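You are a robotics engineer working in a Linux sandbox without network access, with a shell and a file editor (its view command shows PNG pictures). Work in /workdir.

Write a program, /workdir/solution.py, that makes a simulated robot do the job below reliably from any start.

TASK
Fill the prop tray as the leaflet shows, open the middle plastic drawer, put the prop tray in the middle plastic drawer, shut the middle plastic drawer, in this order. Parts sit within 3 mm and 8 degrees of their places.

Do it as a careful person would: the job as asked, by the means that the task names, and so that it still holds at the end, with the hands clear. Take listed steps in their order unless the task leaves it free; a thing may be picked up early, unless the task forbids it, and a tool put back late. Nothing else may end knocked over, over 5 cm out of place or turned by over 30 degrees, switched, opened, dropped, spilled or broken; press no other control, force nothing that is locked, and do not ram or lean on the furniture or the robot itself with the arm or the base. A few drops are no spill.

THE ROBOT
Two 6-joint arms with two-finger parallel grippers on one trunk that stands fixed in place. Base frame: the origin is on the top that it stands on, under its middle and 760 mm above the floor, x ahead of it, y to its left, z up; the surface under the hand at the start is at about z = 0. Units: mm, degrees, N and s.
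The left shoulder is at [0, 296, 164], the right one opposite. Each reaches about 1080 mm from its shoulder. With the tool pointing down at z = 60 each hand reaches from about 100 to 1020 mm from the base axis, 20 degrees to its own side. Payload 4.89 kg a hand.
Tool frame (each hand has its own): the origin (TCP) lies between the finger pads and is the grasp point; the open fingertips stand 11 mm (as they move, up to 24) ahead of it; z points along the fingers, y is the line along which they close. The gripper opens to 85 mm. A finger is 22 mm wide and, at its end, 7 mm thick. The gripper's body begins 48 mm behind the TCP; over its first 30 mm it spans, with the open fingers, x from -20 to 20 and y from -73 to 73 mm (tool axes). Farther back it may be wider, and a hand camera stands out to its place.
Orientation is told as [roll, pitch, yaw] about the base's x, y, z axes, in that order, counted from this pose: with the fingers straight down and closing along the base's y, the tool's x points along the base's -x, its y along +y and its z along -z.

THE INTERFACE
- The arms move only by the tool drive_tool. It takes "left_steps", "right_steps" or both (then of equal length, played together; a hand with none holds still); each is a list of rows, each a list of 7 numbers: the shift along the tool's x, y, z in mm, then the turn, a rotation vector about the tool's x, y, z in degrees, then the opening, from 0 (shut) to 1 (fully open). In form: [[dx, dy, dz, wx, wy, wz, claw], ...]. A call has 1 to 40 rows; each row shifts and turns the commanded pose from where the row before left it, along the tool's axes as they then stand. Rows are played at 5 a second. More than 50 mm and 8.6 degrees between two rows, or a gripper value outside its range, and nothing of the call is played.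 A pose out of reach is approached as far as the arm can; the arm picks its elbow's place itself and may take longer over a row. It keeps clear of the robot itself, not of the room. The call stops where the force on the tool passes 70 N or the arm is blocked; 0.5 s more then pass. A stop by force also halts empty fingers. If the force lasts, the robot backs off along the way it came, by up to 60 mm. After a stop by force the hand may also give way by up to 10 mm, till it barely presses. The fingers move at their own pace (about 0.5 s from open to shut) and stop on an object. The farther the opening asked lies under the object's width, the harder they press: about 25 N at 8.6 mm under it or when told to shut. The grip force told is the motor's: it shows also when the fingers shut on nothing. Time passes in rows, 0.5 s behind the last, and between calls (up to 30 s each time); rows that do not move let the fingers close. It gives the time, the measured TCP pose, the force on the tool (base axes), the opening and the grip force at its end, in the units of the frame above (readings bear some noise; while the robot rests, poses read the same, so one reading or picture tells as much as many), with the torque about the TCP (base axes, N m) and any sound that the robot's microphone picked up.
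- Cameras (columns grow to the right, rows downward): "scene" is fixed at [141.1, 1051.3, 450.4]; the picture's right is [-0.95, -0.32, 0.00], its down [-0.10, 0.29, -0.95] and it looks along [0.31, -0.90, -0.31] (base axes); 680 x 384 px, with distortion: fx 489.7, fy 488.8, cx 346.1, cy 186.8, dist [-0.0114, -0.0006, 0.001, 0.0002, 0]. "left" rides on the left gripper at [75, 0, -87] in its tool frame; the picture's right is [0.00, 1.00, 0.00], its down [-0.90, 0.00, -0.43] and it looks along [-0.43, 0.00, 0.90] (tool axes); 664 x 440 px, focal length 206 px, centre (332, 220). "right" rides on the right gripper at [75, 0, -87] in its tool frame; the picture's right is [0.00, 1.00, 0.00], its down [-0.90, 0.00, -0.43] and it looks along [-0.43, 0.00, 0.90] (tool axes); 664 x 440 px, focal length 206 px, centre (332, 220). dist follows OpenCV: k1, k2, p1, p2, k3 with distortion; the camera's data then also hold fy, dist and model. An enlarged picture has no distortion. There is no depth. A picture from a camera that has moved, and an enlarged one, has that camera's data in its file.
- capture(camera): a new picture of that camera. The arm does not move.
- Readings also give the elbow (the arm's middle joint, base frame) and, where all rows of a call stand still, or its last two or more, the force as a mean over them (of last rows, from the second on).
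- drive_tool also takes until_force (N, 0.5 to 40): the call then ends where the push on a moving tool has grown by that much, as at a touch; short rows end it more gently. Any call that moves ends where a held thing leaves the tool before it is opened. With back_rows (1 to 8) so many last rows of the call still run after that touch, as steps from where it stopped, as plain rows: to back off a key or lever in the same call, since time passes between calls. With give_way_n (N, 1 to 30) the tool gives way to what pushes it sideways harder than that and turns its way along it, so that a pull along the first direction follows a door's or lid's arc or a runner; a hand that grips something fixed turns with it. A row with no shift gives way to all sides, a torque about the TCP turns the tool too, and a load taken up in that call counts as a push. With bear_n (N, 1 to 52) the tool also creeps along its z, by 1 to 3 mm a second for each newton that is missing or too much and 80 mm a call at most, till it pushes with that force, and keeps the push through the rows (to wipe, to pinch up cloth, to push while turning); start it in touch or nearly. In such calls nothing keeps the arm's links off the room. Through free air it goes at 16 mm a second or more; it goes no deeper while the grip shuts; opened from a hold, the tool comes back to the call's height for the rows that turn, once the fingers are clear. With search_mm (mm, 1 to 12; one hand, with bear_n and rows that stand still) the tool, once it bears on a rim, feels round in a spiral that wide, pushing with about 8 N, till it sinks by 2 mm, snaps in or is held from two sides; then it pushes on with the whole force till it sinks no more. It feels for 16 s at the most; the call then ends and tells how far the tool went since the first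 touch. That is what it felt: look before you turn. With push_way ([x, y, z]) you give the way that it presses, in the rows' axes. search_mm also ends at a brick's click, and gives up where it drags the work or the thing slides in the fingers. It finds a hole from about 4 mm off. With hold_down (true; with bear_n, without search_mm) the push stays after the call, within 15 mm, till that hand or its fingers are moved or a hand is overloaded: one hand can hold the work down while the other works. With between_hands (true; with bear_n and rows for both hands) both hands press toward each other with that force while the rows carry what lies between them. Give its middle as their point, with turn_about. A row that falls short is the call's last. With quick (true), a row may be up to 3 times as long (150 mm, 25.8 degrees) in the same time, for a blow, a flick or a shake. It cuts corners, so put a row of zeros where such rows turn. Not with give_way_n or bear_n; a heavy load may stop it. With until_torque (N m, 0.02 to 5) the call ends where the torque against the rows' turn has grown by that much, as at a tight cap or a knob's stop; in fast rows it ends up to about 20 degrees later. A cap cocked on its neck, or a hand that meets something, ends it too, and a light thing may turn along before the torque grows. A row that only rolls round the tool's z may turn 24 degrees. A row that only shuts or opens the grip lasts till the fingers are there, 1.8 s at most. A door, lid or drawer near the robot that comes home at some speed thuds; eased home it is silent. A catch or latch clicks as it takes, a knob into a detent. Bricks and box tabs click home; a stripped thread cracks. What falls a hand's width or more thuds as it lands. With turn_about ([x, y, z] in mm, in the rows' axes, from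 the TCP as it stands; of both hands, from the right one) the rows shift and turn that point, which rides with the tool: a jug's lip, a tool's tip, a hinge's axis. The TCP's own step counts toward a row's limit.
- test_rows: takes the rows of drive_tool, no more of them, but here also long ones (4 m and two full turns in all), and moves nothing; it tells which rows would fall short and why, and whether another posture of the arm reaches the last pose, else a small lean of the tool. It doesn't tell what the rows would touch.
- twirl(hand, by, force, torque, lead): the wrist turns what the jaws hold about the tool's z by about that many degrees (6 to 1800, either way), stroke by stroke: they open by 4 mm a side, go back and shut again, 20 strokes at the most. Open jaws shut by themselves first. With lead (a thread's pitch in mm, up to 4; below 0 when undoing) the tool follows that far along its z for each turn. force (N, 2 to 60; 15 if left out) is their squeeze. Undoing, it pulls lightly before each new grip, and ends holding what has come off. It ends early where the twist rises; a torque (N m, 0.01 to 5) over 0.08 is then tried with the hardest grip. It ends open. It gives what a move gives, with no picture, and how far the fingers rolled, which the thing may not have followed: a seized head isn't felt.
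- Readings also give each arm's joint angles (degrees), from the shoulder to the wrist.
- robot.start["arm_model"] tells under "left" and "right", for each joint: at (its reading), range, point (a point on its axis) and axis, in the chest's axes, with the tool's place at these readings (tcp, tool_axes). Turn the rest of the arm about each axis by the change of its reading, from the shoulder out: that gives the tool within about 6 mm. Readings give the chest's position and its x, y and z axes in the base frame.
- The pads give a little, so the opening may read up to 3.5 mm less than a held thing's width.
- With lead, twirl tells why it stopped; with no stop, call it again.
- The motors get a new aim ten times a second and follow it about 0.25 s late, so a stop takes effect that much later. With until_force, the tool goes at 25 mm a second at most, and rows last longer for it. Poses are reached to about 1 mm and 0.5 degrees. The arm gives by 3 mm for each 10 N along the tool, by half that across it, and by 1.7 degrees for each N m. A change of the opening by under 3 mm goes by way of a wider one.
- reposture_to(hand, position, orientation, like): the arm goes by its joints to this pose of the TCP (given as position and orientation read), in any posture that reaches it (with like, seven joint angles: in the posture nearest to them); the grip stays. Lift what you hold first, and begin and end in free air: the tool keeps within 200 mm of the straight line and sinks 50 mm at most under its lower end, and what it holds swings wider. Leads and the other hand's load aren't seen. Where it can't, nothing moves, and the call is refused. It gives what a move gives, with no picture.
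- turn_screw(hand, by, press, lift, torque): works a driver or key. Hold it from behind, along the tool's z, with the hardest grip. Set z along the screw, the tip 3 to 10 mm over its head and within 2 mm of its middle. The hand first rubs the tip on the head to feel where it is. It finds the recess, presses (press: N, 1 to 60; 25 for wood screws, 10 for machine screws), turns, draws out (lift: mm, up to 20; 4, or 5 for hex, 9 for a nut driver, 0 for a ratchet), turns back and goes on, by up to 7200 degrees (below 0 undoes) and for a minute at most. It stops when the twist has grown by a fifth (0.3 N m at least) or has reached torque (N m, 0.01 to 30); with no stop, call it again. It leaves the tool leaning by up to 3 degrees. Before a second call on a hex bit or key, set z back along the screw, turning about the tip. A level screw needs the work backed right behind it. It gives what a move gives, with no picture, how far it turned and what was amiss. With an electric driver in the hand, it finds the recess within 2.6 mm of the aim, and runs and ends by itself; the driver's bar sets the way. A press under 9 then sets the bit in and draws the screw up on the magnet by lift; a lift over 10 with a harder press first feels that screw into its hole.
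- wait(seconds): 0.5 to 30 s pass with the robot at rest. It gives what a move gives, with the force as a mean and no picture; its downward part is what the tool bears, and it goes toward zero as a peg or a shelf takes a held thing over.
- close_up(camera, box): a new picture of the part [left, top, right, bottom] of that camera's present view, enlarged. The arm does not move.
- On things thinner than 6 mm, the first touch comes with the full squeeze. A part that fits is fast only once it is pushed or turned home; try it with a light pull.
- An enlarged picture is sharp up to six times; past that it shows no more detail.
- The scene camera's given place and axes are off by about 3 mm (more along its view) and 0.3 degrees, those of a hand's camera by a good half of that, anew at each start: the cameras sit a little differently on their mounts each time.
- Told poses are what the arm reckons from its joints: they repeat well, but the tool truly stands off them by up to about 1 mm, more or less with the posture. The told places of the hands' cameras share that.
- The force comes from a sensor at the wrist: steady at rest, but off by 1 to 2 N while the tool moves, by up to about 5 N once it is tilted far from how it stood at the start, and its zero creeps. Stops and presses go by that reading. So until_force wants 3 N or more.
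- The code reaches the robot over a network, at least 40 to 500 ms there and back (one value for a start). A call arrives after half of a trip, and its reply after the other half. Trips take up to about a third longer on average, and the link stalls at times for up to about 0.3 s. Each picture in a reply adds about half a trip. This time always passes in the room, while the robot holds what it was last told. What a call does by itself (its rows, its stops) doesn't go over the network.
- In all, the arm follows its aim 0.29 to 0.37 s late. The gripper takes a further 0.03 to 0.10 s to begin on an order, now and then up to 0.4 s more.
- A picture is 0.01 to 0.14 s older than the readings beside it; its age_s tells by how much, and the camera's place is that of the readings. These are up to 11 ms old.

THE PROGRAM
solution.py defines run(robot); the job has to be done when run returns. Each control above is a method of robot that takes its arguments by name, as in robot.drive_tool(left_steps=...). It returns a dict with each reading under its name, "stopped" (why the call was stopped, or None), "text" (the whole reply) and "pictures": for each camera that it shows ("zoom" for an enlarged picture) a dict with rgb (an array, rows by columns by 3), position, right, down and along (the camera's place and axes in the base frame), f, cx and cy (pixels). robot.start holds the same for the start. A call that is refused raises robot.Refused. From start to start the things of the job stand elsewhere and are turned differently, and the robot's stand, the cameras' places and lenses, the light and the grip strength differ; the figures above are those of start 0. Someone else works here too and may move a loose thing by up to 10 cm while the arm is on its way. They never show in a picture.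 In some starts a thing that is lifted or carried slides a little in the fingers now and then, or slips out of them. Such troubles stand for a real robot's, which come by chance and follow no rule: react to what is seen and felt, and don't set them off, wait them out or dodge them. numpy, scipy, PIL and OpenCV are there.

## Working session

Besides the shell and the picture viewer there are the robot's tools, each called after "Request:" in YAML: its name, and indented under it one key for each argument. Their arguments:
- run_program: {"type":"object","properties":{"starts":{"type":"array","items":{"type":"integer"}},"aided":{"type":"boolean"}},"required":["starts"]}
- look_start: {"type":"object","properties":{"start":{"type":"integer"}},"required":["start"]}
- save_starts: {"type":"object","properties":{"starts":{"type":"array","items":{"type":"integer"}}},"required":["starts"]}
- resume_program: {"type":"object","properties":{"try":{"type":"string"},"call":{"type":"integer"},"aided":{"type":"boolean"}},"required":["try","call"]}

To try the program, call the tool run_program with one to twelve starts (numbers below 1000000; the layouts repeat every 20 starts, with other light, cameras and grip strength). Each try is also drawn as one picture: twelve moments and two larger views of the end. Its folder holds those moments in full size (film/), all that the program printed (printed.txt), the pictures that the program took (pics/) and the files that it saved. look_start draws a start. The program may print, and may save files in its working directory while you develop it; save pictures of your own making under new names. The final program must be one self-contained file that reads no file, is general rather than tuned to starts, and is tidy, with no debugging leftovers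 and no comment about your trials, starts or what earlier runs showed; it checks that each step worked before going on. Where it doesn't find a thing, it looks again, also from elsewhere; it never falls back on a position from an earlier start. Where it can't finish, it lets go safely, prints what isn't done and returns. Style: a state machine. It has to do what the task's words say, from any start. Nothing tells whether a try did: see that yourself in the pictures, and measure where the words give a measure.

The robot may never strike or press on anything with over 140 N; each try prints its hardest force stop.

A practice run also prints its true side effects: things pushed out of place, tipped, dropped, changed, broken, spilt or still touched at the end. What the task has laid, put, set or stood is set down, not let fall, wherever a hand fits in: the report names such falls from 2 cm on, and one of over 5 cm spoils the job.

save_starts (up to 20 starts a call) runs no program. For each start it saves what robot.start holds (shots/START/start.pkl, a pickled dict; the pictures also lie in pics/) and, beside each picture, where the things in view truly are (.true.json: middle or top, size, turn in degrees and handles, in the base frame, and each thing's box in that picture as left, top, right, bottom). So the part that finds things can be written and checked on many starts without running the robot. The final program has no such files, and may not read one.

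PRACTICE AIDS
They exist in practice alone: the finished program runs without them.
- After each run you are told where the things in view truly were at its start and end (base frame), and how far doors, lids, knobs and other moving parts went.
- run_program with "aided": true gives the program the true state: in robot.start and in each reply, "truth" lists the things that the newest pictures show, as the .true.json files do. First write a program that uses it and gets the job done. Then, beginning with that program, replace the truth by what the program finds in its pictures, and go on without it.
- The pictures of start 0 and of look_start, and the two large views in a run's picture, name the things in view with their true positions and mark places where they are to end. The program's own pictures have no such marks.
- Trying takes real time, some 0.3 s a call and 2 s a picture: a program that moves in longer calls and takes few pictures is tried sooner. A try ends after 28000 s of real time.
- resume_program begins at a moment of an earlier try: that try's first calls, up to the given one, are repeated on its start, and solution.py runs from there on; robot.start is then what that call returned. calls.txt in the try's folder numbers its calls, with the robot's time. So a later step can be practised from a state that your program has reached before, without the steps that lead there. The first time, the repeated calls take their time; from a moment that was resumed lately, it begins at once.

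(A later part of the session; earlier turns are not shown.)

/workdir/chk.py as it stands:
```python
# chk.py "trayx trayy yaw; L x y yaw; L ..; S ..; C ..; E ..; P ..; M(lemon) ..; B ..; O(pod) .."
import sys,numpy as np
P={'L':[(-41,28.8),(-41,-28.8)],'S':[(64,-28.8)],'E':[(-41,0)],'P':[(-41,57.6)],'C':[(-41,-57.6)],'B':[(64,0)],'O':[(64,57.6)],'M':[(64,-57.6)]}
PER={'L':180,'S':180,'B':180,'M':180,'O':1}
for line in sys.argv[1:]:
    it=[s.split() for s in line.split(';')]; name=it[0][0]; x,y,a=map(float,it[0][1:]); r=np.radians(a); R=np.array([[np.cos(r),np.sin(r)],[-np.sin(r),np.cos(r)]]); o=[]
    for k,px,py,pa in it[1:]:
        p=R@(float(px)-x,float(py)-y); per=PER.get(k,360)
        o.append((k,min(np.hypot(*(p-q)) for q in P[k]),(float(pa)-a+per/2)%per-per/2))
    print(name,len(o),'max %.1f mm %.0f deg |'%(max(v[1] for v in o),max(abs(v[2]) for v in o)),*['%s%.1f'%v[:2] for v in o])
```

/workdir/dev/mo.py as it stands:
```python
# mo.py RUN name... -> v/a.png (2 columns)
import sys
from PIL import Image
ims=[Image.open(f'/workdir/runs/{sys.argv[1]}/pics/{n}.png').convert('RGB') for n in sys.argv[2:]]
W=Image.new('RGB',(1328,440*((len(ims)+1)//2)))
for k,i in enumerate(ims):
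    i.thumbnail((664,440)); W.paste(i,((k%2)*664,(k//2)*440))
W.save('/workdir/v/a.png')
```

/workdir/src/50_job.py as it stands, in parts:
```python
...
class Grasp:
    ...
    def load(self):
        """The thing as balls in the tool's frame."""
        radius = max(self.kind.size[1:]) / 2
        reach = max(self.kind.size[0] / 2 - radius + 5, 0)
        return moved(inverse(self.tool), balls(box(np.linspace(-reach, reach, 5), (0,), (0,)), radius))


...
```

Request:
run_program:
  starts: [7000,7001,7002,7003,7004,7005,7006,7007,7008,7009,7010,7011]

```text
start 7000: the program ran to its end; ended at 597 s after 261 calls; force stops 0; side effects: none; picture: runs/076_start7000/film.png
truly, at the start (base frame, mm): prop tray middle [292.0, 22.0, 28.0], turned 170.0 degrees; long divider middle [484.0, 82.0, 22.0], turned -101.0 degrees; long divider middle [528.0, 73.0, 22.0], turned -101.0 degrees; short divider middle [573.0, 64.0, 22.0], turned -101.0 degrees; toy carrot middle [343.0, -284.0, 20.0], turned -3.0 degrees; toy eggplant middle [344.0, -191.0, 16.0], turned 114.0 degrees; toy pepper middle [609.0, -140.0, 22.0], turned -140.0 degrees; toy lemon middle [269.0, -372.0, 25.0], turned -7.0 degrees; flat wooden bar middle [591.0, -305.0, 8.0], turned -85.0 degrees; coffee pod middle [404.0, -492.0, 22.0], turned 163.0 degrees; toy carrot middle [283.0, 416.0, 20.0], turned -27.0 degrees; toy eggplant middle [247.0, 270.0, 16.0], turned 145.0 degrees; toy lemon middle [358.0, 247.0, 25.0], turned 162.0 degrees; coffee pod middle [423.0, 375.0, 22.0], turned -47.0 degrees; middle plastic drawer middle [730.0, -578.0, 136.0], slid to 0.0 (shut 0.0, open 210.0); middle plastic drawer inside top [709.0, -535.0, 122.0], turned -154.0 degrees
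truly, at the end (base frame, mm): prop tray middle [707.0, -534.0, 150.0], turned -154.0 degrees; long divider middle [731.0, -490.0, 136.0], turned 26.0 degrees; long divider middle [756.0, -542.0, 136.0], turned 26.0 degrees; short divider middle [638.0, -537.0, 136.0], turned 27.0 degrees; toy carrot middle [717.0, -465.0, 146.0], turned -154.0 degrees; toy eggplant middle [744.0, -515.0, 142.0], turned -154.0 degrees; toy pepper middle [770.0, -567.0, 149.0], turned -154.0 degrees; toy lemon middle [269.0, -372.0, 25.0], turned -7.0 degrees; flat wooden bar middle [650.0, -563.0, 134.0], turned 25.0 degrees; coffee pod middle [404.0, -492.0, 22.0], turned 163.0 degrees; toy carrot middle [283.0, 416.0, 20.0], turned -27.0 degrees; toy eggplant middle [247.0, 270.0, 16.0], turned 145.0 degrees; toy lemon middle [625.0, -512.0, 152.0], turned -154.0 degrees; coffee pod middle [675.0, -614.0, 149.0], turned -166.0 degrees; middle plastic drawer middle [729.0, -579.0, 136.0], slid to -0.0 (shut 0.0, open 210.0); middle plastic drawer inside top [708.0, -536.0, 122.0], turned -154.0 degrees
truly, parts that move: middle plastic drawer slides from 0 (shut) to 210 (open) mm: 0 at the start, 0 to 203.3 on the way, -0 at the end; top plastic drawer slides from 0 (shut) to 210 (open) mm: 0 at the start, 0 to 0.2 on the way, 0.2 at the end
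The job is done.

start 7001: the program ran to its end; ended at 629 s after 285 calls; force stops 0; side effects: none; picture: runs/076_start7001/film.png
truly, at the start (base frame, mm): prop tray middle [268.0, -95.0, 28.0], turned -82.0 degrees; long divider middle [429.0, -43.0, 22.0], turned -89.0 degrees; long divider middle [474.0, -42.0, 22.0], turned -89.0 degrees; short divider middle [519.0, -42.0, 22.0], turned -89.0 degrees; toy carrot middle [269.0, -419.0, 20.0], turned -13.0 degrees; toy eggplant middle [318.0, -262.0, 16.0], turned 171.0 degrees; toy pepper middle [569.0, -395.0, 22.0], turned -123.0 degrees; toy lemon middle [253.0, -513.0, 25.0], turned 116.0 degrees; flat wooden bar middle [545.0, -282.0, 8.0], turned -92.0 degrees; coffee pod middle [473.0, -625.0, 22.0], turned 22.0 degrees; toy carrot middle [399.0, 117.0, 20.0], turned -159.0 degrees; toy eggplant middle [397.0, 241.0, 16.0], turned -52.0 degrees; toy lemon middle [293.0, 241.0, 25.0], turned 95.0 degrees; coffee pod middle [283.0, 84.0, 22.0], turned -30.0 degrees; middle plastic drawer middle [732.0, -601.0, 136.0], slid to 0.0 (shut 0.0, open 210.0); middle plastic drawer inside top [694.0, -573.0, 122.0], turned -126.0 degrees
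truly, at the end (base frame, mm): prop tray middle [693.0, -571.0, 150.0], turned -126.0 degrees; long divider middle [694.0, -522.0, 136.0], turned -126.0 degrees; long divider middle [741.0, -556.0, 136.0], turned -126.0 degrees; short divider middle [632.0, -607.0, 136.0], turned -126.0 degrees; toy carrot middle [269.0, -419.0, 20.0], turned -13.0 degrees; toy eggplant middle [318.0, -262.0, 16.0], turned 171.0 degrees; toy pepper middle [763.0, -572.0, 149.0], turned -126.0 degrees; toy lemon middle [253.0, -513.0, 25.0], turned 116.0 degrees; flat wooden bar middle [655.0, -624.0, 134.0], turned -126.0 degrees; coffee pod middle [473.0, -625.0, 22.0], turned 22.0 degrees; toy carrot middle [669.0, -507.0, 146.0], turned -126.0 degrees; toy eggplant middle [717.0, -539.0, 142.0], turned -126.0 degrees; toy lemon middle [611.0, -590.0, 152.0], turned 55.0 degrees; coffee pod middle [702.0, -658.0, 149.0], turned -119.0 degrees; middle plastic drawer middle [733.0, -602.0, 136.0], slid to -0.0 (shut 0.0, open 210.0); marker cap middle [404.0, -413.0, 10.0], turned -124.0 degrees
truly, parts that move: middle plastic drawer slides from 0 (shut) to 210 (open) mm: 0 at the start, 0 to 204 on the way, -0 at the end
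The job is done.

start 7002: the program ran to its end; ended at 597 s after 287 calls; force stops 0; side effects: none; picture: runs/076_start7002/film.png
truly, at the start (base frame, mm): prop tray middle [187.0, 19.0, 28.0], turned -80.0 degrees; long divider middle [368.0, 54.0, 22.0], turned -75.0 degrees; long divider middle [412.0, 65.0, 22.0], turned -75.0 degrees; short divider middle [455.0, 77.0, 22.0], turned -75.0 degrees; toy carrot middle [256.0, -271.0, 20.0], turned -48.0 degrees; toy eggplant middle [210.0, -177.0, 16.0], turned -4.0 degrees; toy pepper middle [532.0, -287.0, 22.0], turned -82.0 degrees; toy lemon middle [346.0, -481.0, 25.0], turned -105.0 degrees; flat wooden bar middle [563.0, 71.0, 8.0], turned -108.0 degrees; coffee pod middle [252.0, -418.0, 22.0], turned 70.0 degrees; toy carrot middle [294.0, 235.0, 20.0], turned -105.0 degrees; toy eggplant middle [160.0, 238.0, 16.0], turned -45.0 degrees; toy lemon middle [240.0, 417.0, 25.0], turned 20.0 degrees; coffee pod middle [405.0, 296.0, 22.0], turned -125.0 degrees; middle plastic drawer middle [674.0, -430.0, 136.0], slid to 0.0 (shut 0.0, open 210.0); middle plastic drawer inside top [639.0, -398.0, 122.0], turned -131.0 degrees
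truly, at the end (base frame, mm): prop tray middle [638.0, -398.0, 150.0], turned -132.0 degrees; long divider middle [644.0, -348.0, 136.0], turned -132.0 degrees; long divider middle [686.0, -386.0, 136.0], turned -132.0 degrees; short divider middle [574.0, -427.0, 136.0], turned -132.0 degrees; toy carrot middle [256.0, -271.0, 20.0], turned -48.0 degrees; toy eggplant middle [664.0, -368.0, 142.0], turned -130.0 degrees; toy pepper middle [708.0, -406.0, 149.0], turned -132.0 degrees; toy lemon middle [551.0, -408.0, 152.0], turned -132.0 degrees; flat wooden bar middle [596.0, -446.0, 134.0], turned -132.0 degrees; coffee pod middle [252.0, -418.0, 22.0], turned 70.0 degrees; toy carrot middle [622.0, -329.0, 146.0], turned -131.0 degrees; toy eggplant middle [160.0, 238.0, 16.0], turned -45.0 degrees; toy lemon middle [240.0, 417.0, 25.0], turned 20.0 degrees; coffee pod middle [639.0, -485.0, 149.0], turned -96.0 degrees; middle plastic drawer middle [675.0, -431.0, 136.0], slid to -0.0 (shut 0.0, open 210.0); middle plastic drawer inside top [639.0, -399.0, 122.0], turned -131.0 degrees
truly, parts that move: middle plastic drawer slides from 0 (shut) to 210 (open) mm: 0 at the start, 0 to 202.8 on the way, -0 at the end; top plastic drawer slides from 0 (shut) to 210 (open) mm: 0 at the start, 0 to 0.2 on the way, 0.2 at the end
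The job is done.

start 7003: the program ran to its end; ended at 607 s after 300 calls; force stops 0; side effects: none; picture: runs/076_start7003/film.png
truly, at the start (base frame, mm): prop tray middle [290.0, -40.0, 28.0], turned -172.0 degrees; long divider middle [476.0, 4.0, 22.0], turned -92.0 degrees; long divider middle [521.0, 3.0, 22.0], turned -92.0 degrees; short divider middle [566.0, 1.0, 22.0], turned -92.0 degrees; toy carrot middle [287.0, -344.0, 20.0], turned -53.0 degrees; toy eggplant middle [254.0, -237.0, 16.0], turned -161.0 degrees; toy pepper middle [346.0, -478.0, 22.0], turned 112.0 degrees; toy lemon middle [485.0, -510.0, 25.0], turned 107.0 degrees; flat wooden bar middle [390.0, -192.0, 8.0], turned 115.0 degrees; coffee pod middle [609.0, -222.0, 22.0], turned 42.0 degrees; toy carrot middle [443.0, 194.0, 20.0], turned 25.0 degrees; toy eggplant middle [312.0, 186.0, 16.0], turned -134.0 degrees; toy lemon middle [385.0, 394.0, 25.0], turned -149.0 degrees; coffee pod middle [436.0, 283.0, 22.0], turned 87.0 degrees; middle plastic drawer middle [765.0, -529.0, 136.0], slid to 0.0 (shut 0.0, open 210.0); middle plastic drawer inside top [725.0, -503.0, 122.0], turned -123.0 degrees
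truly, at the end (base frame, mm): prop tray middle [725.0, -504.0, 150.0], turned -123.0 degrees; long divider middle [723.0, -454.0, 136.0], turned -123.0 degrees; long divider middle [771.0, -484.0, 136.0], turned -122.0 degrees; short divider middle [666.0, -543.0, 136.0], turned -123.0 degrees; toy carrot middle [287.0, -344.0, 20.0], turned -53.0 degrees; toy eggplant middle [254.0, -237.0, 16.0], turned -161.0 degrees; toy pepper middle [796.0, -501.0, 149.0], turned -122.0 degrees; toy lemon middle [643.0, -527.0, 152.0], turned 56.0 degrees; flat wooden bar middle [691.0, -558.0, 134.0], turned -123.0 degrees; coffee pod middle [609.0, -222.0, 22.0], turned 42.0 degrees; toy carrot middle [698.0, -439.0, 146.0], turned -122.0 degrees; toy eggplant middle [746.0, -470.0, 142.0], turned -123.0 degrees; toy lemon middle [385.0, 394.0, 25.0], turned -149.0 degrees; coffee pod middle [738.0, -589.0, 149.0], turned 41.0 degrees; middle plastic drawer middle [766.0, -531.0, 136.0], slid to -0.0 (shut 0.0, open 210.0); marker cap middle [454.0, -363.0, 10.0], turned -124.0 degrees
truly, parts that move: middle plastic drawer slides from 0 (shut) to 210 (open) mm: 0 at the start, 0 to 204.4 on the way, -0 at the end
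The job is done.

start 7004: the program ran to its end; ended at 537 s after 261 calls; force stops 0; side effects: none; picture: runs/076_start7004/film.png
truly, at the start (base frame, mm): prop tray middle [251.0, -42.0, 28.0], turned 49.0 degrees; long divider middle [490.0, 76.0, 22.0], turned -89.0 degrees; long divider middle [535.0, 77.0, 22.0], turned -89.0 degrees; short divider middle [580.0, 77.0, 22.0], turned -89.0 degrees; toy carrot middle [342.0, -403.0, 20.0], turned 13.0 degrees; toy eggplant middle [354.0, -282.0, 16.0], turned -104.0 degrees; toy pepper middle [681.0, -215.0, 22.0], turned -8.0 degrees; toy lemon middle [464.0, -501.0, 25.0], turned 91.0 degrees; flat wooden bar middle [709.0, -39.0, 8.0], turned 177.0 degrees; coffee pod middle [520.0, -402.0, 22.0], turned 60.0 degrees; toy eggplant middle [402.0, 378.0, 16.0], turned 54.0 degrees; toy lemon middle [390.0, 194.0, 25.0], turned -87.0 degrees; coffee pod middle [533.0, 248.0, 22.0], turned -126.0 degrees; middle plastic drawer middle [804.0, -499.0, 136.0], slid to 0.0 (shut 0.0, open 210.0); middle plastic drawer inside top [765.0, -472.0, 122.0], turned -124.0 degrees; top plastic drawer middle [804.0, -499.0, 216.0], slid to 0.0 (shut 0.0, open 210.0)
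truly, at the end (base frame, mm): prop tray middle [764.0, -472.0, 150.0], turned -124.0 degrees; long divider middle [764.0, -422.0, 136.0], turned 56.0 degrees; long divider middle [811.0, -455.0, 136.0], turned 56.0 degrees; short divider middle [704.0, -509.0, 136.0], turned 56.0 degrees; toy carrot middle [740.0, -405.0, 146.0], turned -124.0 degrees; toy eggplant middle [786.0, -438.0, 142.0], turned -124.0 degrees; toy pepper middle [835.0, -471.0, 149.0], turned -124.0 degrees; toy lemon middle [464.0, -501.0, 25.0], turned 91.0 degrees; flat wooden bar middle [728.0, -525.0, 134.0], turned -124.0 degrees; coffee pod middle [520.0, -402.0, 22.0], turned 60.0 degrees; toy carrot middle [265.0, 459.0, 20.0], turned -73.0 degrees; toy eggplant middle [402.0, 378.0, 16.0], turned 54.0 degrees; toy lemon middle [682.0, -493.0, 152.0], turned 56.0 degrees; coffee pod middle [777.0, -557.0, 149.0], turned -46.0 degrees; middle plastic drawer middle [806.0, -500.0, 136.0], slid to -0.0 (shut 0.0, open 210.0); middle plastic drawer inside top [766.0, -473.0, 122.0], turned -124.0 degrees
truly, parts that move: middle plastic drawer slides from 0 (shut) to 210 (open) mm: 0 at the start, 0 to 203.7 on the way, -0 at the end; top plastic drawer slides from 0 (shut) to 210 (open) mm: 0 at the start, 0 to 0.2 on the way, 0.2 at the end
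The job is done.

start 7005: the program ran to its end; ended at 615 s after 275 calls; force stops 0; side effects: none; picture: runs/076_start7005/film.png
truly, at the start (base frame, mm): prop tray middle [277.0, -7.0, 28.0], turned -132.0 degrees; long divider middle [458.0, 51.0, 22.0], turned -86.0 degrees; long divider middle [503.0, 54.0, 22.0], turned -86.0 degrees; short divider middle [548.0, 57.0, 22.0], turned -86.0 degrees; toy carrot middle [320.0, -376.0, 20.0], turned -4.0 degrees; toy eggplant middle [253.0, -190.0, 16.0], turned -16.0 degrees; toy pepper middle [584.0, -316.0, 22.0], turned -93.0 degrees; toy lemon middle [444.0, -429.0, 25.0], turned -179.0 degrees; flat wooden bar middle [581.0, -182.0, 8.0], turned -86.0 degrees; coffee pod middle [372.0, -261.0, 22.0], turned 126.0 degrees; toy carrot middle [361.0, 299.0, 20.0], turned 104.0 degrees; toy eggplant middle [468.0, 225.0, 16.0], turned 57.0 degrees; toy lemon middle [400.0, 493.0, 25.0], turned -75.0 degrees; coffee pod middle [247.0, 382.0, 22.0], turned -36.0 degrees; middle plastic drawer middle [748.0, -438.0, 136.0], slid to 0.0 (shut 0.0, open 210.0); top plastic drawer middle [748.0, -438.0, 216.0], slid to 0.0 (shut 0.0, open 210.0)
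truly, at the end (base frame, mm): prop tray middle [711.0, -406.0, 150.0], turned -129.0 degrees; long divider middle [715.0, -357.0, 136.0], turned -129.0 degrees; long divider middle [759.0, -393.0, 136.0], turned -129.0 degrees; short divider middle [648.0, -438.0, 136.0], turned -129.0 degrees; toy carrot middle [320.0, -376.0, 20.0], turned -4.0 degrees; toy eggplant middle [253.0, -190.0, 16.0], turned -16.0 degrees; toy pepper middle [781.0, -411.0, 149.0], turned -130.0 degrees; toy lemon middle [625.0, -420.0, 152.0], turned -129.0 degrees; flat wooden bar middle [671.0, -456.0, 134.0], turned -129.0 degrees; coffee pod middle [714.0, -493.0, 149.0], turned -37.0 degrees; toy carrot middle [693.0, -338.0, 146.0], turned -129.0 degrees; toy eggplant middle [736.0, -376.0, 142.0], turned -129.0 degrees; toy lemon middle [400.0, 493.0, 25.0], turned -75.0 degrees; coffee pod middle [247.0, 382.0, 22.0], turned -36.0 degrees; middle plastic drawer middle [748.0, -439.0, 136.0], slid to -0.0 (shut 0.0, open 210.0); middle plastic drawer inside top [711.0, -408.0, 122.0], turned -129.0 degrees
truly, parts that move: middle plastic drawer slides from 0 (shut) to 210 (open) mm: 0 at the start, 0 to 204.3 on the way, -0 at the end; top plastic drawer slides from 0 (shut) to 210 (open) mm: 0 at the start, 0 to 0 on the way, 0 at the end
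The job is done.

start 7006: the program ran to its end; ended at 683 s after 293 calls; force stops 0; side effects: none; picture: runs/076_start7006/film.png
truly, at the start (base frame, mm): prop tray middle [251.0, 74.0, 28.0], turned -57.0 degrees; long divider middle [454.0, 66.0, 22.0], turned -75.0 degrees; long divider middle [498.0, 77.0, 22.0], turned -75.0 degrees; short divider middle [541.0, 89.0, 22.0], turned -75.0 degrees; toy carrot middle [248.0, -282.0, 20.0], turned 98.0 degrees; toy eggplant middle [353.0, -167.0, 16.0], turned -57.0 degrees; toy pepper middle [579.0, -305.0, 22.0], turned -106.0 degrees; toy lemon middle [375.0, -400.0, 25.0], turned 46.0 degrees; flat wooden bar middle [643.0, -147.0, 8.0], turned -76.0 degrees; coffee pod middle [575.0, -134.0, 22.0], turned -2.0 degrees; toy carrot middle [241.0, 316.0, 20.0], turned -75.0 degrees; toy eggplant middle [448.0, 324.0, 16.0], turned -94.0 degrees; toy lemon middle [329.0, 294.0, 25.0], turned -102.0 degrees; coffee pod middle [303.0, 447.0, 22.0], turned 101.0 degrees; middle plastic drawer middle [807.0, -458.0, 136.0], slid to 0.0 (shut 0.0, open 210.0); marker cap middle [454.0, -313.0, 10.0], turned -124.0 degrees
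truly, at the end (base frame, mm): prop tray middle [788.0, -414.0, 150.0], turned -157.0 degrees; long divider middle [814.0, -371.0, 136.0], turned -157.0 degrees; long divider middle [837.0, -424.0, 136.0], turned -156.0 degrees; short divider middle [718.0, -413.0, 136.0], turned -157.0 degrees; toy carrot middle [248.0, -282.0, 20.0], turned 98.0 degrees; toy eggplant middle [353.0, -167.0, 16.0], turned -57.0 degrees; toy pepper middle [849.0, -451.0, 149.0], turned -157.0 degrees; toy lemon middle [375.0, -400.0, 25.0], turned 46.0 degrees; flat wooden bar middle [730.0, -438.0, 134.0], turned -156.0 degrees; coffee pod middle [752.0, -491.0, 149.0], turned -117.0 degrees; toy carrot middle [802.0, -345.0, 146.0], turned -157.0 degrees; toy eggplant middle [824.0, -398.0, 142.0], turned -157.0 degrees; toy lemon middle [706.0, -388.0, 152.0], turned 22.0 degrees; coffee pod middle [303.0, 447.0, 22.0], turned 101.0 degrees; middle plastic drawer middle [807.0, -459.0, 136.0], slid to -0.0 (shut 0.0, open 210.0); middle plastic drawer inside top [788.0, -415.0, 122.0], turned -157.0 degrees
truly, parts that move: middle plastic drawer slides from 0 (shut) to 210 (open) mm: 0 at the start, 0 to 204.4 on the way, -0 at the end
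The job is done.

start 7007: the program ran to its end; ended at 788 s after 320 calls; force stops 0; side effects: none; picture: runs/076_start7007/film.png
truly, at the start (base frame, mm): prop tray middle [313.0, 56.0, 28.0], turned 16.0 degrees; long divider middle [480.0, 65.0, 22.0], turned -90.0 degrees; long divider middle [525.0, 65.0, 22.0], turned -90.0 degrees; short divider middle [570.0, 65.0, 22.0], turned -90.0 degrees; toy carrot middle [330.0, -389.0, 20.0], turned -48.0 degrees; toy eggplant middle [249.0, -205.0, 16.0], turned 171.0 degrees; toy pepper middle [603.0, -158.0, 22.0], turned 144.0 degrees; toy lemon middle [321.0, -528.0, 25.0], turned 107.0 degrees; flat wooden bar middle [658.0, 125.0, 8.0], turned 45.0 degrees; coffee pod middle [497.0, -487.0, 22.0], turned 30.0 degrees; toy carrot middle [413.0, 462.0, 20.0], turned -176.0 degrees; toy eggplant middle [305.0, 203.0, 16.0], turned 1.0 degrees; toy lemon middle [297.0, 401.0, 25.0], turned -75.0 degrees; coffee pod middle [483.0, 391.0, 22.0], turned -164.0 degrees; middle plastic drawer middle [811.0, -465.0, 136.0], slid to 0.0 (shut 0.0, open 210.0); middle plastic drawer inside top [792.0, -421.0, 122.0], turned -157.0 degrees
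truly, at the end (base frame, mm): prop tray middle [792.0, -420.0, 150.0], turned -157.0 degrees; long divider middle [819.0, -377.0, 136.0], turned 23.0 degrees; long divider middle [840.0, -430.0, 136.0], turned 23.0 degrees; short divider middle [722.0, -418.0, 136.0], turned 23.0 degrees; toy carrot middle [808.0, -350.0, 146.0], turned -157.0 degrees; toy eggplant middle [249.0, -205.0, 16.0], turned 171.0 degrees; toy pepper middle [852.0, -457.0, 149.0], turned -157.0 degrees; toy lemon middle [321.0, -528.0, 25.0], turned 107.0 degrees; flat wooden bar middle [732.0, -445.0, 134.0], turned -157.0 degrees; coffee pod middle [497.0, -487.0, 22.0], turned 30.0 degrees; toy carrot middle [413.0, 462.0, 20.0], turned -176.0 degrees; toy eggplant middle [829.0, -404.0, 142.0], turned -157.0 degrees; toy lemon middle [711.0, -392.0, 152.0], turned 21.0 degrees; coffee pod middle [756.0, -498.0, 149.0], turned -136.0 degrees; middle plastic drawer middle [811.0, -466.0, 136.0], slid to -0.0 (shut 0.0, open 210.0); middle plastic drawer inside top [793.0, -422.0, 122.0], turned -157.0 degrees
truly, parts that move: middle plastic drawer slides from 0 (shut) to 210 (open) mm: 0 at the start, 0 to 204.7 on the way, -0 at the end
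PICK: stopped in row 1 (right hand): the held thing left the tool
PICK: the lemon is not where it was
The job is done.

start 7008: the program ran to its end; ended at 860 s after 385 calls; force stops 0; side effects: screwdriver small was pushed out of place; picture: runs/076_start7008/film.png
truly, at the start (base frame, mm): prop tray middle [300.0, 5.0, 28.0], turned -114.0 degrees; long divider middle [473.0, 50.0, 22.0], turned -91.0 degrees; long divider middle [518.0, 49.0, 22.0], turned -91.0 degrees; short divider middle [563.0, 48.0, 22.0], turned -91.0 degrees; toy carrot middle [381.0, -276.0, 20.0], turned -20.0 degrees; toy eggplant middle [259.0, -252.0, 16.0], turned 91.0 degrees; toy pepper middle [631.0, -277.0, 22.0], turned -107.0 degrees; toy lemon middle [249.0, -355.0, 25.0], turned 139.0 degrees; flat wooden bar middle [587.0, -166.0, 8.0], turned -14.0 degrees; coffee pod middle [458.0, -413.0, 22.0], turned 67.0 degrees; toy carrot middle [420.0, 297.0, 20.0], turned 179.0 degrees; toy eggplant middle [390.0, 201.0, 16.0], turned -162.0 degrees; toy lemon middle [445.0, 411.0, 25.0], turned 14.0 degrees; coffee pod middle [317.0, 340.0, 22.0], turned -112.0 degrees; middle plastic drawer middle [747.0, -453.0, 136.0], slid to 0.0 (shut 0.0, open 210.0); middle plastic drawer inside top [724.0, -411.0, 122.0], turned -151.0 degrees
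truly, at the end (base frame, mm): prop tray middle [722.0, -410.0, 150.0], turned -151.0 degrees; long divider middle [745.0, -365.0, 136.0], turned -151.0 degrees; long divider middle [772.0, -415.0, 136.0], turned -151.0 degrees; short divider middle [652.0, -416.0, 136.0], turned -151.0 degrees; toy carrot middle [381.0, -276.0, 20.0], turned -20.0 degrees; toy eggplant middle [259.0, -252.0, 16.0], turned 91.0 degrees; toy pepper middle [786.0, -440.0, 149.0], turned -151.0 degrees; toy lemon middle [249.0, -355.0, 25.0], turned 139.0 degrees; flat wooden bar middle [665.0, -440.0, 134.0], turned -151.0 degrees; coffee pod middle [695.0, -491.0, 149.0], turned -90.0 degrees; toy carrot middle [730.0, -340.0, 146.0], turned -151.0 degrees; toy eggplant middle [758.0, -390.0, 142.0], turned -151.0 degrees; toy lemon middle [639.0, -392.0, 152.0], turned 29.0 degrees; coffee pod middle [317.0, 340.0, 22.0], turned -112.0 degrees; middle plastic drawer middle [747.0, -453.0, 136.0], slid to -0.0 (shut 0.0, open 210.0); middle plastic drawer inside top [723.0, -412.0, 122.0], turned -151.0 degrees
truly, parts that move: middle plastic drawer slides from 0 (shut) to 210 (open) mm: 0 at the start, 0 to 203.3 on the way, -0 at the end; top plastic drawer slides from 0 (shut) to 210 (open) mm: 0 at the start, 0 to 0.3 on the way, 0.3 at the end
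PLACE: stopped in row 10 (left hand): the held thing left the tool
PLACE: stopped in row 5 (right hand): the held thing left the tool
PICK: the fingers did not close on the coffee pod
The job is done.

start 7009: the program ran to its end; ended at 623 s after 264 calls; force stops 0; side effects: none; picture: runs/076_start7009/film.png
truly, at the start (base frame, mm): prop tray middle [288.0, -20.0, 28.0], turned -20.0 degrees; long divider middle [460.0, 32.0, 22.0], turned -92.0 degrees; long divider middle [505.0, 31.0, 22.0], turned -92.0 degrees; short divider middle [550.0, 30.0, 22.0], turned -92.0 degrees; toy carrot middle [368.0, -301.0, 20.0], turned -104.0 degrees; toy eggplant middle [256.0, -417.0, 16.0], turned -71.0 degrees; toy pepper middle [539.0, -465.0, 22.0], turned 90.0 degrees; toy lemon middle [405.0, -497.0, 25.0], turned -129.0 degrees; flat wooden bar middle [628.0, -182.0, 8.0], turned 42.0 degrees; coffee pod middle [678.0, -267.0, 22.0], turned 176.0 degrees; toy carrot middle [525.0, 209.0, 20.0], turned 15.0 degrees; toy eggplant middle [268.0, 212.0, 16.0], turned 86.0 degrees; toy lemon middle [488.0, 342.0, 25.0], turned -142.0 degrees; coffee pod middle [352.0, 146.0, 22.0], turned -105.0 degrees; middle plastic drawer middle [803.0, -537.0, 136.0], slid to 0.0 (shut 0.0, open 210.0); middle plastic drawer inside top [772.0, -501.0, 122.0], turned -139.0 degrees
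truly, at the end (base frame, mm): prop tray middle [770.0, -500.0, 150.0], turned -139.0 degrees; long divider middle [783.0, -452.0, 136.0], turned -139.0 degrees; long divider middle [820.0, -495.0, 136.0], turned -139.0 degrees; short divider middle [703.0, -521.0, 136.0], turned -139.0 degrees; toy carrot middle [368.0, -301.0, 20.0], turned -104.0 degrees; toy eggplant middle [256.0, -417.0, 16.0], turned -71.0 degrees; toy pepper middle [839.0, -517.0, 149.0], turned -139.0 degrees; toy lemon middle [405.0, -497.0, 25.0], turned -129.0 degrees; flat wooden bar middle [722.0, -543.0, 134.0], turned 41.0 degrees; coffee pod middle [678.0, -267.0, 22.0], turned 176.0 degrees; toy carrot middle [762.0, -430.0, 146.0], turned -139.0 degrees; toy eggplant middle [801.0, -474.0, 142.0], turned -138.0 degrees; toy lemon middle [686.0, -499.0, 152.0], turned 41.0 degrees; coffee pod middle [760.0, -585.0, 149.0], turned 99.0 degrees; middle plastic drawer middle [803.0, -538.0, 136.0], slid to 0.0 (shut 0.0, open 210.0); middle plastic drawer inside top [771.0, -502.0, 122.0], turned -139.0 degrees
truly, parts that move: middle plastic drawer slides from 0 (shut) to 210 (open) mm: 0 at the start, 0 to 203.2 on the way, 0 at the end
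The job is done.

start 7010: the program ran to its end; ended at 728 s after 287 calls; force stops 0; side effects: none; picture: runs/076_start7010/film.png
truly, at the start (base frame, mm): prop tray middle [302.0, -11.0, 28.0], turned 80.0 degrees; long divider middle [450.0, 13.0, 22.0], turned -88.0 degrees; long divider middle [495.0, 15.0, 22.0], turned -88.0 degrees; short divider middle [540.0, 16.0, 22.0], turned -88.0 degrees; toy carrot middle [378.0, -548.0, 20.0], turned 7.0 degrees; toy eggplant middle [377.0, -227.0, 16.0], turned 148.0 degrees; toy pepper middle [606.0, -292.0, 22.0], turned -115.0 degrees; toy lemon middle [510.0, -558.0, 25.0], turned -157.0 degrees; flat wooden bar middle [704.0, -5.0, 8.0], turned -13.0 degrees; coffee pod middle [468.0, -428.0, 22.0], turned 100.0 degrees; toy carrot middle [388.0, 189.0, 20.0], turned 101.0 degrees; toy eggplant middle [489.0, 183.0, 16.0], turned 18.0 degrees; toy lemon middle [278.0, 196.0, 25.0], turned 99.0 degrees; coffee pod middle [300.0, 378.0, 22.0], turned -159.0 degrees; middle plastic drawer middle [795.0, -481.0, 136.0], slid to 0.0 (shut 0.0, open 210.0); middle plastic drawer inside top [767.0, -442.0, 122.0], turned -144.0 degrees
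truly, at the end (base frame, mm): prop tray middle [766.0, -441.0, 150.0], turned -144.0 degrees; long divider middle [782.0, -394.0, 136.0], turned 36.0 degrees; long divider middle [815.0, -440.0, 136.0], turned 36.0 degrees; short divider middle [697.0, -456.0, 136.0], turned 36.0 degrees; toy carrot middle [378.0, -548.0, 20.0], turned 7.0 degrees; toy eggplant middle [800.0, -416.0, 142.0], turned -143.0 degrees; toy pepper middle [833.0, -463.0, 149.0], turned -144.0 degrees; toy lemon middle [680.0, -433.0, 152.0], turned 36.0 degrees; flat wooden bar middle [713.0, -478.0, 134.0], turned 36.0 degrees; coffee pod middle [748.0, -524.0, 149.0], turned -174.0 degrees; toy carrot middle [765.0, -370.0, 146.0], turned -144.0 degrees; toy eggplant middle [489.0, 183.0, 16.0], turned 18.0 degrees; toy lemon middle [278.0, 196.0, 25.0], turned 99.0 degrees; coffee pod middle [300.0, 378.0, 22.0], turned -159.0 degrees; middle plastic drawer middle [795.0, -481.0, 136.0], slid to 0.2 (shut 0.0, open 210.0); middle plastic drawer inside top [766.0, -443.0, 122.0], turned -144.0 degrees
truly, parts that move: middle plastic drawer slides from 0 (shut) to 210 (open) mm: 0 at the start, 0 to 203.1 on the way, 0.2 at the end
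The job is done.

start 7011: the program ran to its end; ended at 762 s after 327 calls; force stops 0; side effects: none; picture: runs/076_start7011/film.png
truly, at the start (base frame, mm): prop tray middle [279.0, -20.0, 28.0], turned -92.0 degrees; long divider middle [478.0, 64.0, 22.0], turned -96.0 degrees; long divider middle [523.0, 60.0, 22.0], turned -96.0 degrees; short divider middle [568.0, 55.0, 22.0], turned -96.0 degrees; toy carrot middle [253.0, -210.0, 20.0], turned -7.0 degrees; toy eggplant middle [246.0, -356.0, 16.0], turned 76.0 degrees; toy pepper middle [601.0, -340.0, 22.0], turned -109.0 degrees; toy lemon middle [335.0, -408.0, 25.0], turned 142.0 degrees; flat wooden bar middle [691.0, -332.0, 8.0], turned 40.0 degrees; coffee pod middle [528.0, -510.0, 22.0], turned -25.0 degrees; toy carrot middle [457.0, 193.0, 20.0], turned 168.0 degrees; toy eggplant middle [310.0, 168.0, 16.0], turned 111.0 degrees; toy lemon middle [471.0, 347.0, 25.0], turned -174.0 degrees; coffee pod middle [248.0, 280.0, 22.0], turned 103.0 degrees; middle plastic drawer middle [787.0, -511.0, 136.0], slid to 0.0 (shut 0.0, open 210.0); middle plastic drawer inside top [762.0, -471.0, 122.0], turned -148.0 degrees
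truly, at the end (base frame, mm): prop tray middle [760.0, -472.0, 150.0], turned -148.0 degrees; long divider middle [781.0, -426.0, 136.0], turned -148.0 degrees; long divider middle [810.0, -475.0, 136.0], turned -148.0 degrees; short divider middle [691.0, -481.0, 136.0], turned -148.0 degrees; toy carrot middle [766.0, -401.0, 146.0], turned -148.0 degrees; toy eggplant middle [246.0, -356.0, 16.0], turned 76.0 degrees; toy pepper middle [827.0, -499.0, 149.0], turned -148.0 degrees; toy lemon middle [335.0, -408.0, 25.0], turned 142.0 degrees; flat wooden bar middle [705.0, -506.0, 134.0], turned 32.0 degrees; coffee pod middle [737.0, -555.0, 149.0], turned -173.0 degrees; toy carrot middle [457.0, 193.0, 20.0], turned 168.0 degrees; toy eggplant middle [795.0, -450.0, 142.0], turned -148.0 degrees; toy lemon middle [676.0, -458.0, 152.0], turned -148.0 degrees; coffee pod middle [248.0, 280.0, 22.0], turned 103.0 degrees; middle plastic drawer middle [787.0, -513.0, 136.0], slid to -0.0 (shut 0.0, open 210.0); middle plastic drawer inside top [762.0, -473.0, 122.0], turned -148.0 degrees
truly, parts that move: middle plastic drawer slides from 0 (shut) to 210 (open) mm: 0 at the start, 0 to 202.9 on the way, -0 at the end
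PICK: the coffee pod is not where it was
The job is done.
```

```bash
cd /workdir; python3 chk.py \
"7000 707 -534 -154; L 731 -490 26; L 756 -542 26; S 638 -537 27; C 717 -465 -154; E 744 -515 -154; P 770 -567 -154; M 625 -512 -154; B 650 -563 25; O 675 -614 0" \
"7001 693 -571 -126; L 694 -522 -126; L 741 -556 -126; S 632 -607 -126; C 669 -507 -126; E 717 -539 -126; P 763 -572 -126; M 611 -590 55; B 655 -624 -126; O 702 -658 0" \
"7002 638 -398 -132; L 644 -348 -132; L 686 -386 -132; S 574 -427 -132; C 622 -329 -131; E 664 -368 -130; P 708 -406 -132; M 551 -408 -132; B 596 -446 -132; O 639 -485 0" \
"7003 725 -504 -123; L 723 -454 -123; L 771 -484 -122; S 666 -543 -123; C 698 -439 -122; E 746 -470 -123; P 796 -501 -122; M 643 -527 56; B 691 -558 -123; O 738 -589 0" \
"7004 764 -472 -124; L 764 -422 56; L 811 -455 56; S 704 -509 56; C 740 -405 -124; E 786 -438 -124; P 835 -471 -124; M 682 -493 56; B 728 -525 -124; O 777 -557 0" \
"7005 711 -406 -129; L 715 -357 -129; L 759 -393 -129; S 648 -438 -129; C 693 -338 -129; E 736 -376 -129; P 781 -411 -130; M 625 -420 -129; B 671 -456 -129; O 714 -493 0" \
"7006 788 -414 -157; L 814 -371 -157; L 837 -424 -156; S 718 -413 -157; C 802 -345 -157; E 824 -398 -157; P 849 -451 -157; M 706 -388 22; B 730 -438 -156; O 752 -491 0" \
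"7007 792 -420 -157; L 819 -377 23; L 840 -430 23; S 722 -418 23; C 808 -350 -157; E 829 -404 -157; P 852 -457 -157; M 711 -392 21; B 732 -445 -157; O 756 -498 0" \
"7008 722 -410 -151; L 745 -365 -151; L 772 -415 -151; S 652 -416 -151; C 730 -340 -151; E 758 -390 -151; P 786 -440 -151; M 639 -392 29; B 665 -440 -151; O 695 -491 0" \
"7009 770 -500 -139; L 783 -452 -139; L 820 -495 -139; S 703 -521 -139; C 762 -430 -139; E 801 -474 -138; P 839 -517 -139; M 686 -499 41; B 722 -543 41; O 760 -585 0" \
"7010 766 -441 -144; L 782 -394 36; L 815 -440 36; S 697 -456 36; C 765 -370 -144; E 800 -416 -143; P 833 -463 -144; M 680 -433 36; B 713 -478 36; O 748 -524 0" \
"7011 760 -472 -148; L 781 -426 -148; L 810 -475 -148; S 691 -481 -148; C 766 -401 -148; E 795 -450 -148; P 827 -499 -148; M 676 -458 -148; B 705 -506 32; O 737 -555 0"
python3 - <<'EOF'
import glob,json,os,numpy as np
for f in sorted(glob.glob('/workdir/runs/076_start7008/pics/*.json')):
    j=json.load(open(f)); p,a=np.array(j['position']),np.array(j['along'])
    d=a+np.array(j['right'])*(332-j['cx'])/j['f']+np.array(j['down'])*(220-j['cy'])/j['f']
    print(os.path.basename(f)[:-5],(p-d*p[2]/d[2])[:2].round().astype(int),end='; ')
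EOF
```

```text
7000 9 max 1.9 mm 1 deg | L0.3 L0.5 S1.4 C1.8 E1.0 P1.2 M1.9 B1.1 O0.3
7001 9 max 3.4 mm 1 deg | L1.1 L1.4 S1.2 C3.4 E1.2 P0.8 M2.5 B1.3 O1.4
7002 9 max 1.7 mm 2 deg | L0.3 L1.2 S0.7 C0.6 E1.5 P0.3 M1.7 B0.9 O1.4
7003 9 max 1.4 mm 1 deg | L0.2 L1.4 S1.0 C1.3 E1.4 P0.4 M1.4 B0.9 O0.5
7004 9 max 1.5 mm 0 deg | L1.0 L0.9 S0.3 C1.1 E0.9 P0.8 M1.5 B0.2 O1.1
7005 9 max 2.0 mm 1 deg | L1.1 L0.8 S0.5 C1.0 E2.0 P0.8 M1.1 B0.4 O1.8
7006 9 max 2.1 mm 1 deg | L0.7 L0.5 S0.5 C1.2 E1.7 P0.8 M2.1 B1.4 O1.1
7007 9 max 1.2 mm 2 deg | L0.7 L1.1 S0.5 C1.2 E0.7 P0.2 M0.4 B1.1 O0.4
7008 9 max 1.6 mm 0 deg | L1.1 L0.4 S0.2 C0.3 E0.2 P0.5 M1.6 B1.5 O1.1
7009 9 max 2.1 mm 1 deg | L1.1 L0.2 S0.8 C1.2 E0.9 P0.5 M2.1 B1.1 O0.7
7010 9 max 1.4 mm 1 deg | L0.5 L1.1 S0.7 C0.4 E1.2 P0.5 M1.0 B1.4 O1.2
7011 9 max 1.8 mm 0 deg | L1.5 L0.3 S0.7 C1.8 E0.4 P1.7 M1.2 B0.7 O0.8
000_left [625  94]; 000_right [ 713 -369]; 000_scene [767 -24]; 005_zoom [685 241]; 006_left [498 241]; 009_left [718 215]; 013_zoom [ 683 -237]; 014_right [ 496 -238]; 016_right [ 716 -214]; 019_right [ 771 -490]; 022_zoom [508  53]; 025_zoom [516  54]; 034_zoom [291 -14]; 036_zoom [358  67]; 058_zoom [291 -13]; 061_zoom [472  55]; 070_zoom [290 -14]; 072_zoom [305  92]; 088_zoom [290 -12]; 091_zoom [563  61]; 100_zoom [289 -14]; 102_zoom [267   6]; 117_zoom [289 -13]; 120_zoom [385 198]; 130_zoom [304  25]; 132_zoom [294   2]; 142_zoom [303  24]; 145_zoom [ 645 -286]; 161_zoom [ 426 -207]; 169_zoom [306  24]; 171_zoom [341 -37]; 181_zoom [304  24]; 185_zoom [432 296]; 193_zoom [289 -16]; 195_zoom [291 129]; 205_zoom [287 -15]; 207_zoom [ 582 -163]; 219_zoom [299  20]; 221_zoom [ 374 -112]; 224_zoom [434 -85]; 226_zoom [ 373 -133]; 229_zoom [ 396 -131]; 245_zoom [298  21]; 247_zoom [ 226 -141]; 249_zoom [ 245 -135]; 253_zoom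 [ 228 -166]; 255_zoom [ 222 -144]; 267_zoom [296  -6]; 269_zoom [ 243 -127]; 271_zoom [224 -57]; 273_zoom [ 252 -136]; 276_zoom [ 257 -118]; 292_zoom [ 157 -117]; 299_zoom [287 -14]; 301_zoom [290 -10]; 311_zoom [288 -15]; 313_zoom [ 442 -418]; 322_zoom [299 -18]; 324_zoom [ 466 -454]; 326_zoom [ 444 -386]; 328_zoom [ 443 -426]; 331_zoom [ 427 -452]; 338_zoom [305  23]; 340_zoom [ 295 -145]; 350_zoom [305  24]; 353_zoom [466 413]; 360_zoom [288 -15]; 362_zoom [252  42]; 372_zoom [288 -17]; 385_zoom [289 -16]; 389_right [ 771 -489]; 402_right [ 680 -329]; 404_zoom [281  11]; 416_right [ 639 -305]; 424_zoom [ 619 -219]; 436_right [ 768 -489]; 437_zoom [ 649 -281]; 
```

View /workdir/runs/076_start7008/film.png

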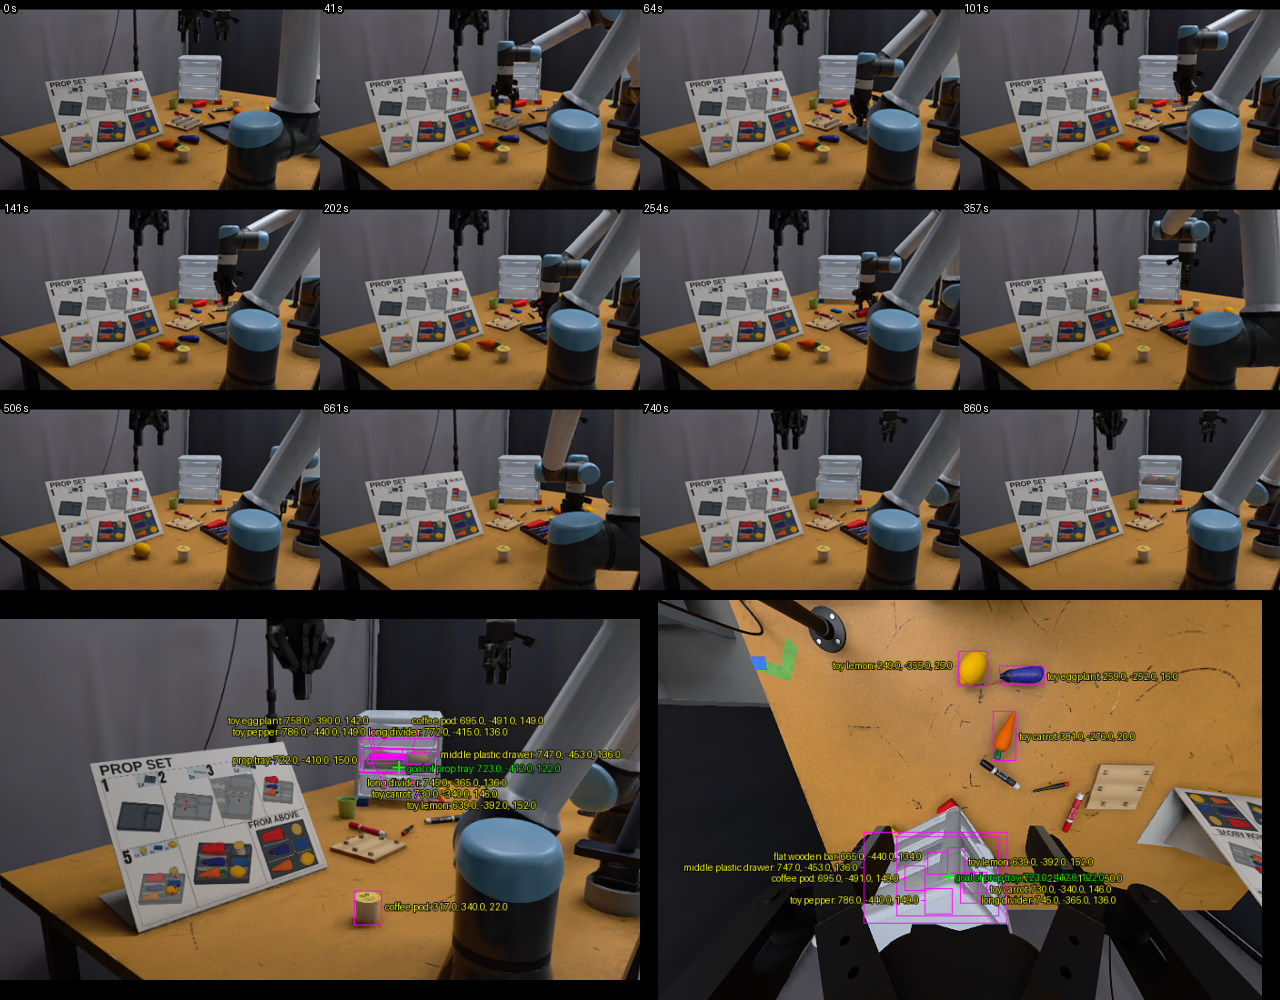

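```bash
cd /workdir && python3 dev/mo.py 076_start7008 014_right 161_zoom 224_zoom 229_zoom; cp v/a.png v/b.png; ls runs/076_start7001/pics/*.png | tail -9 | xargs -n1 basename | tr '\n' ' '
```

```text
270_zoom.png 280_zoom.png 282_right.png 296_right.png 298_zoom.png 310_right.png 319_zoom.png 331_right.png 332_zoom.png 
```

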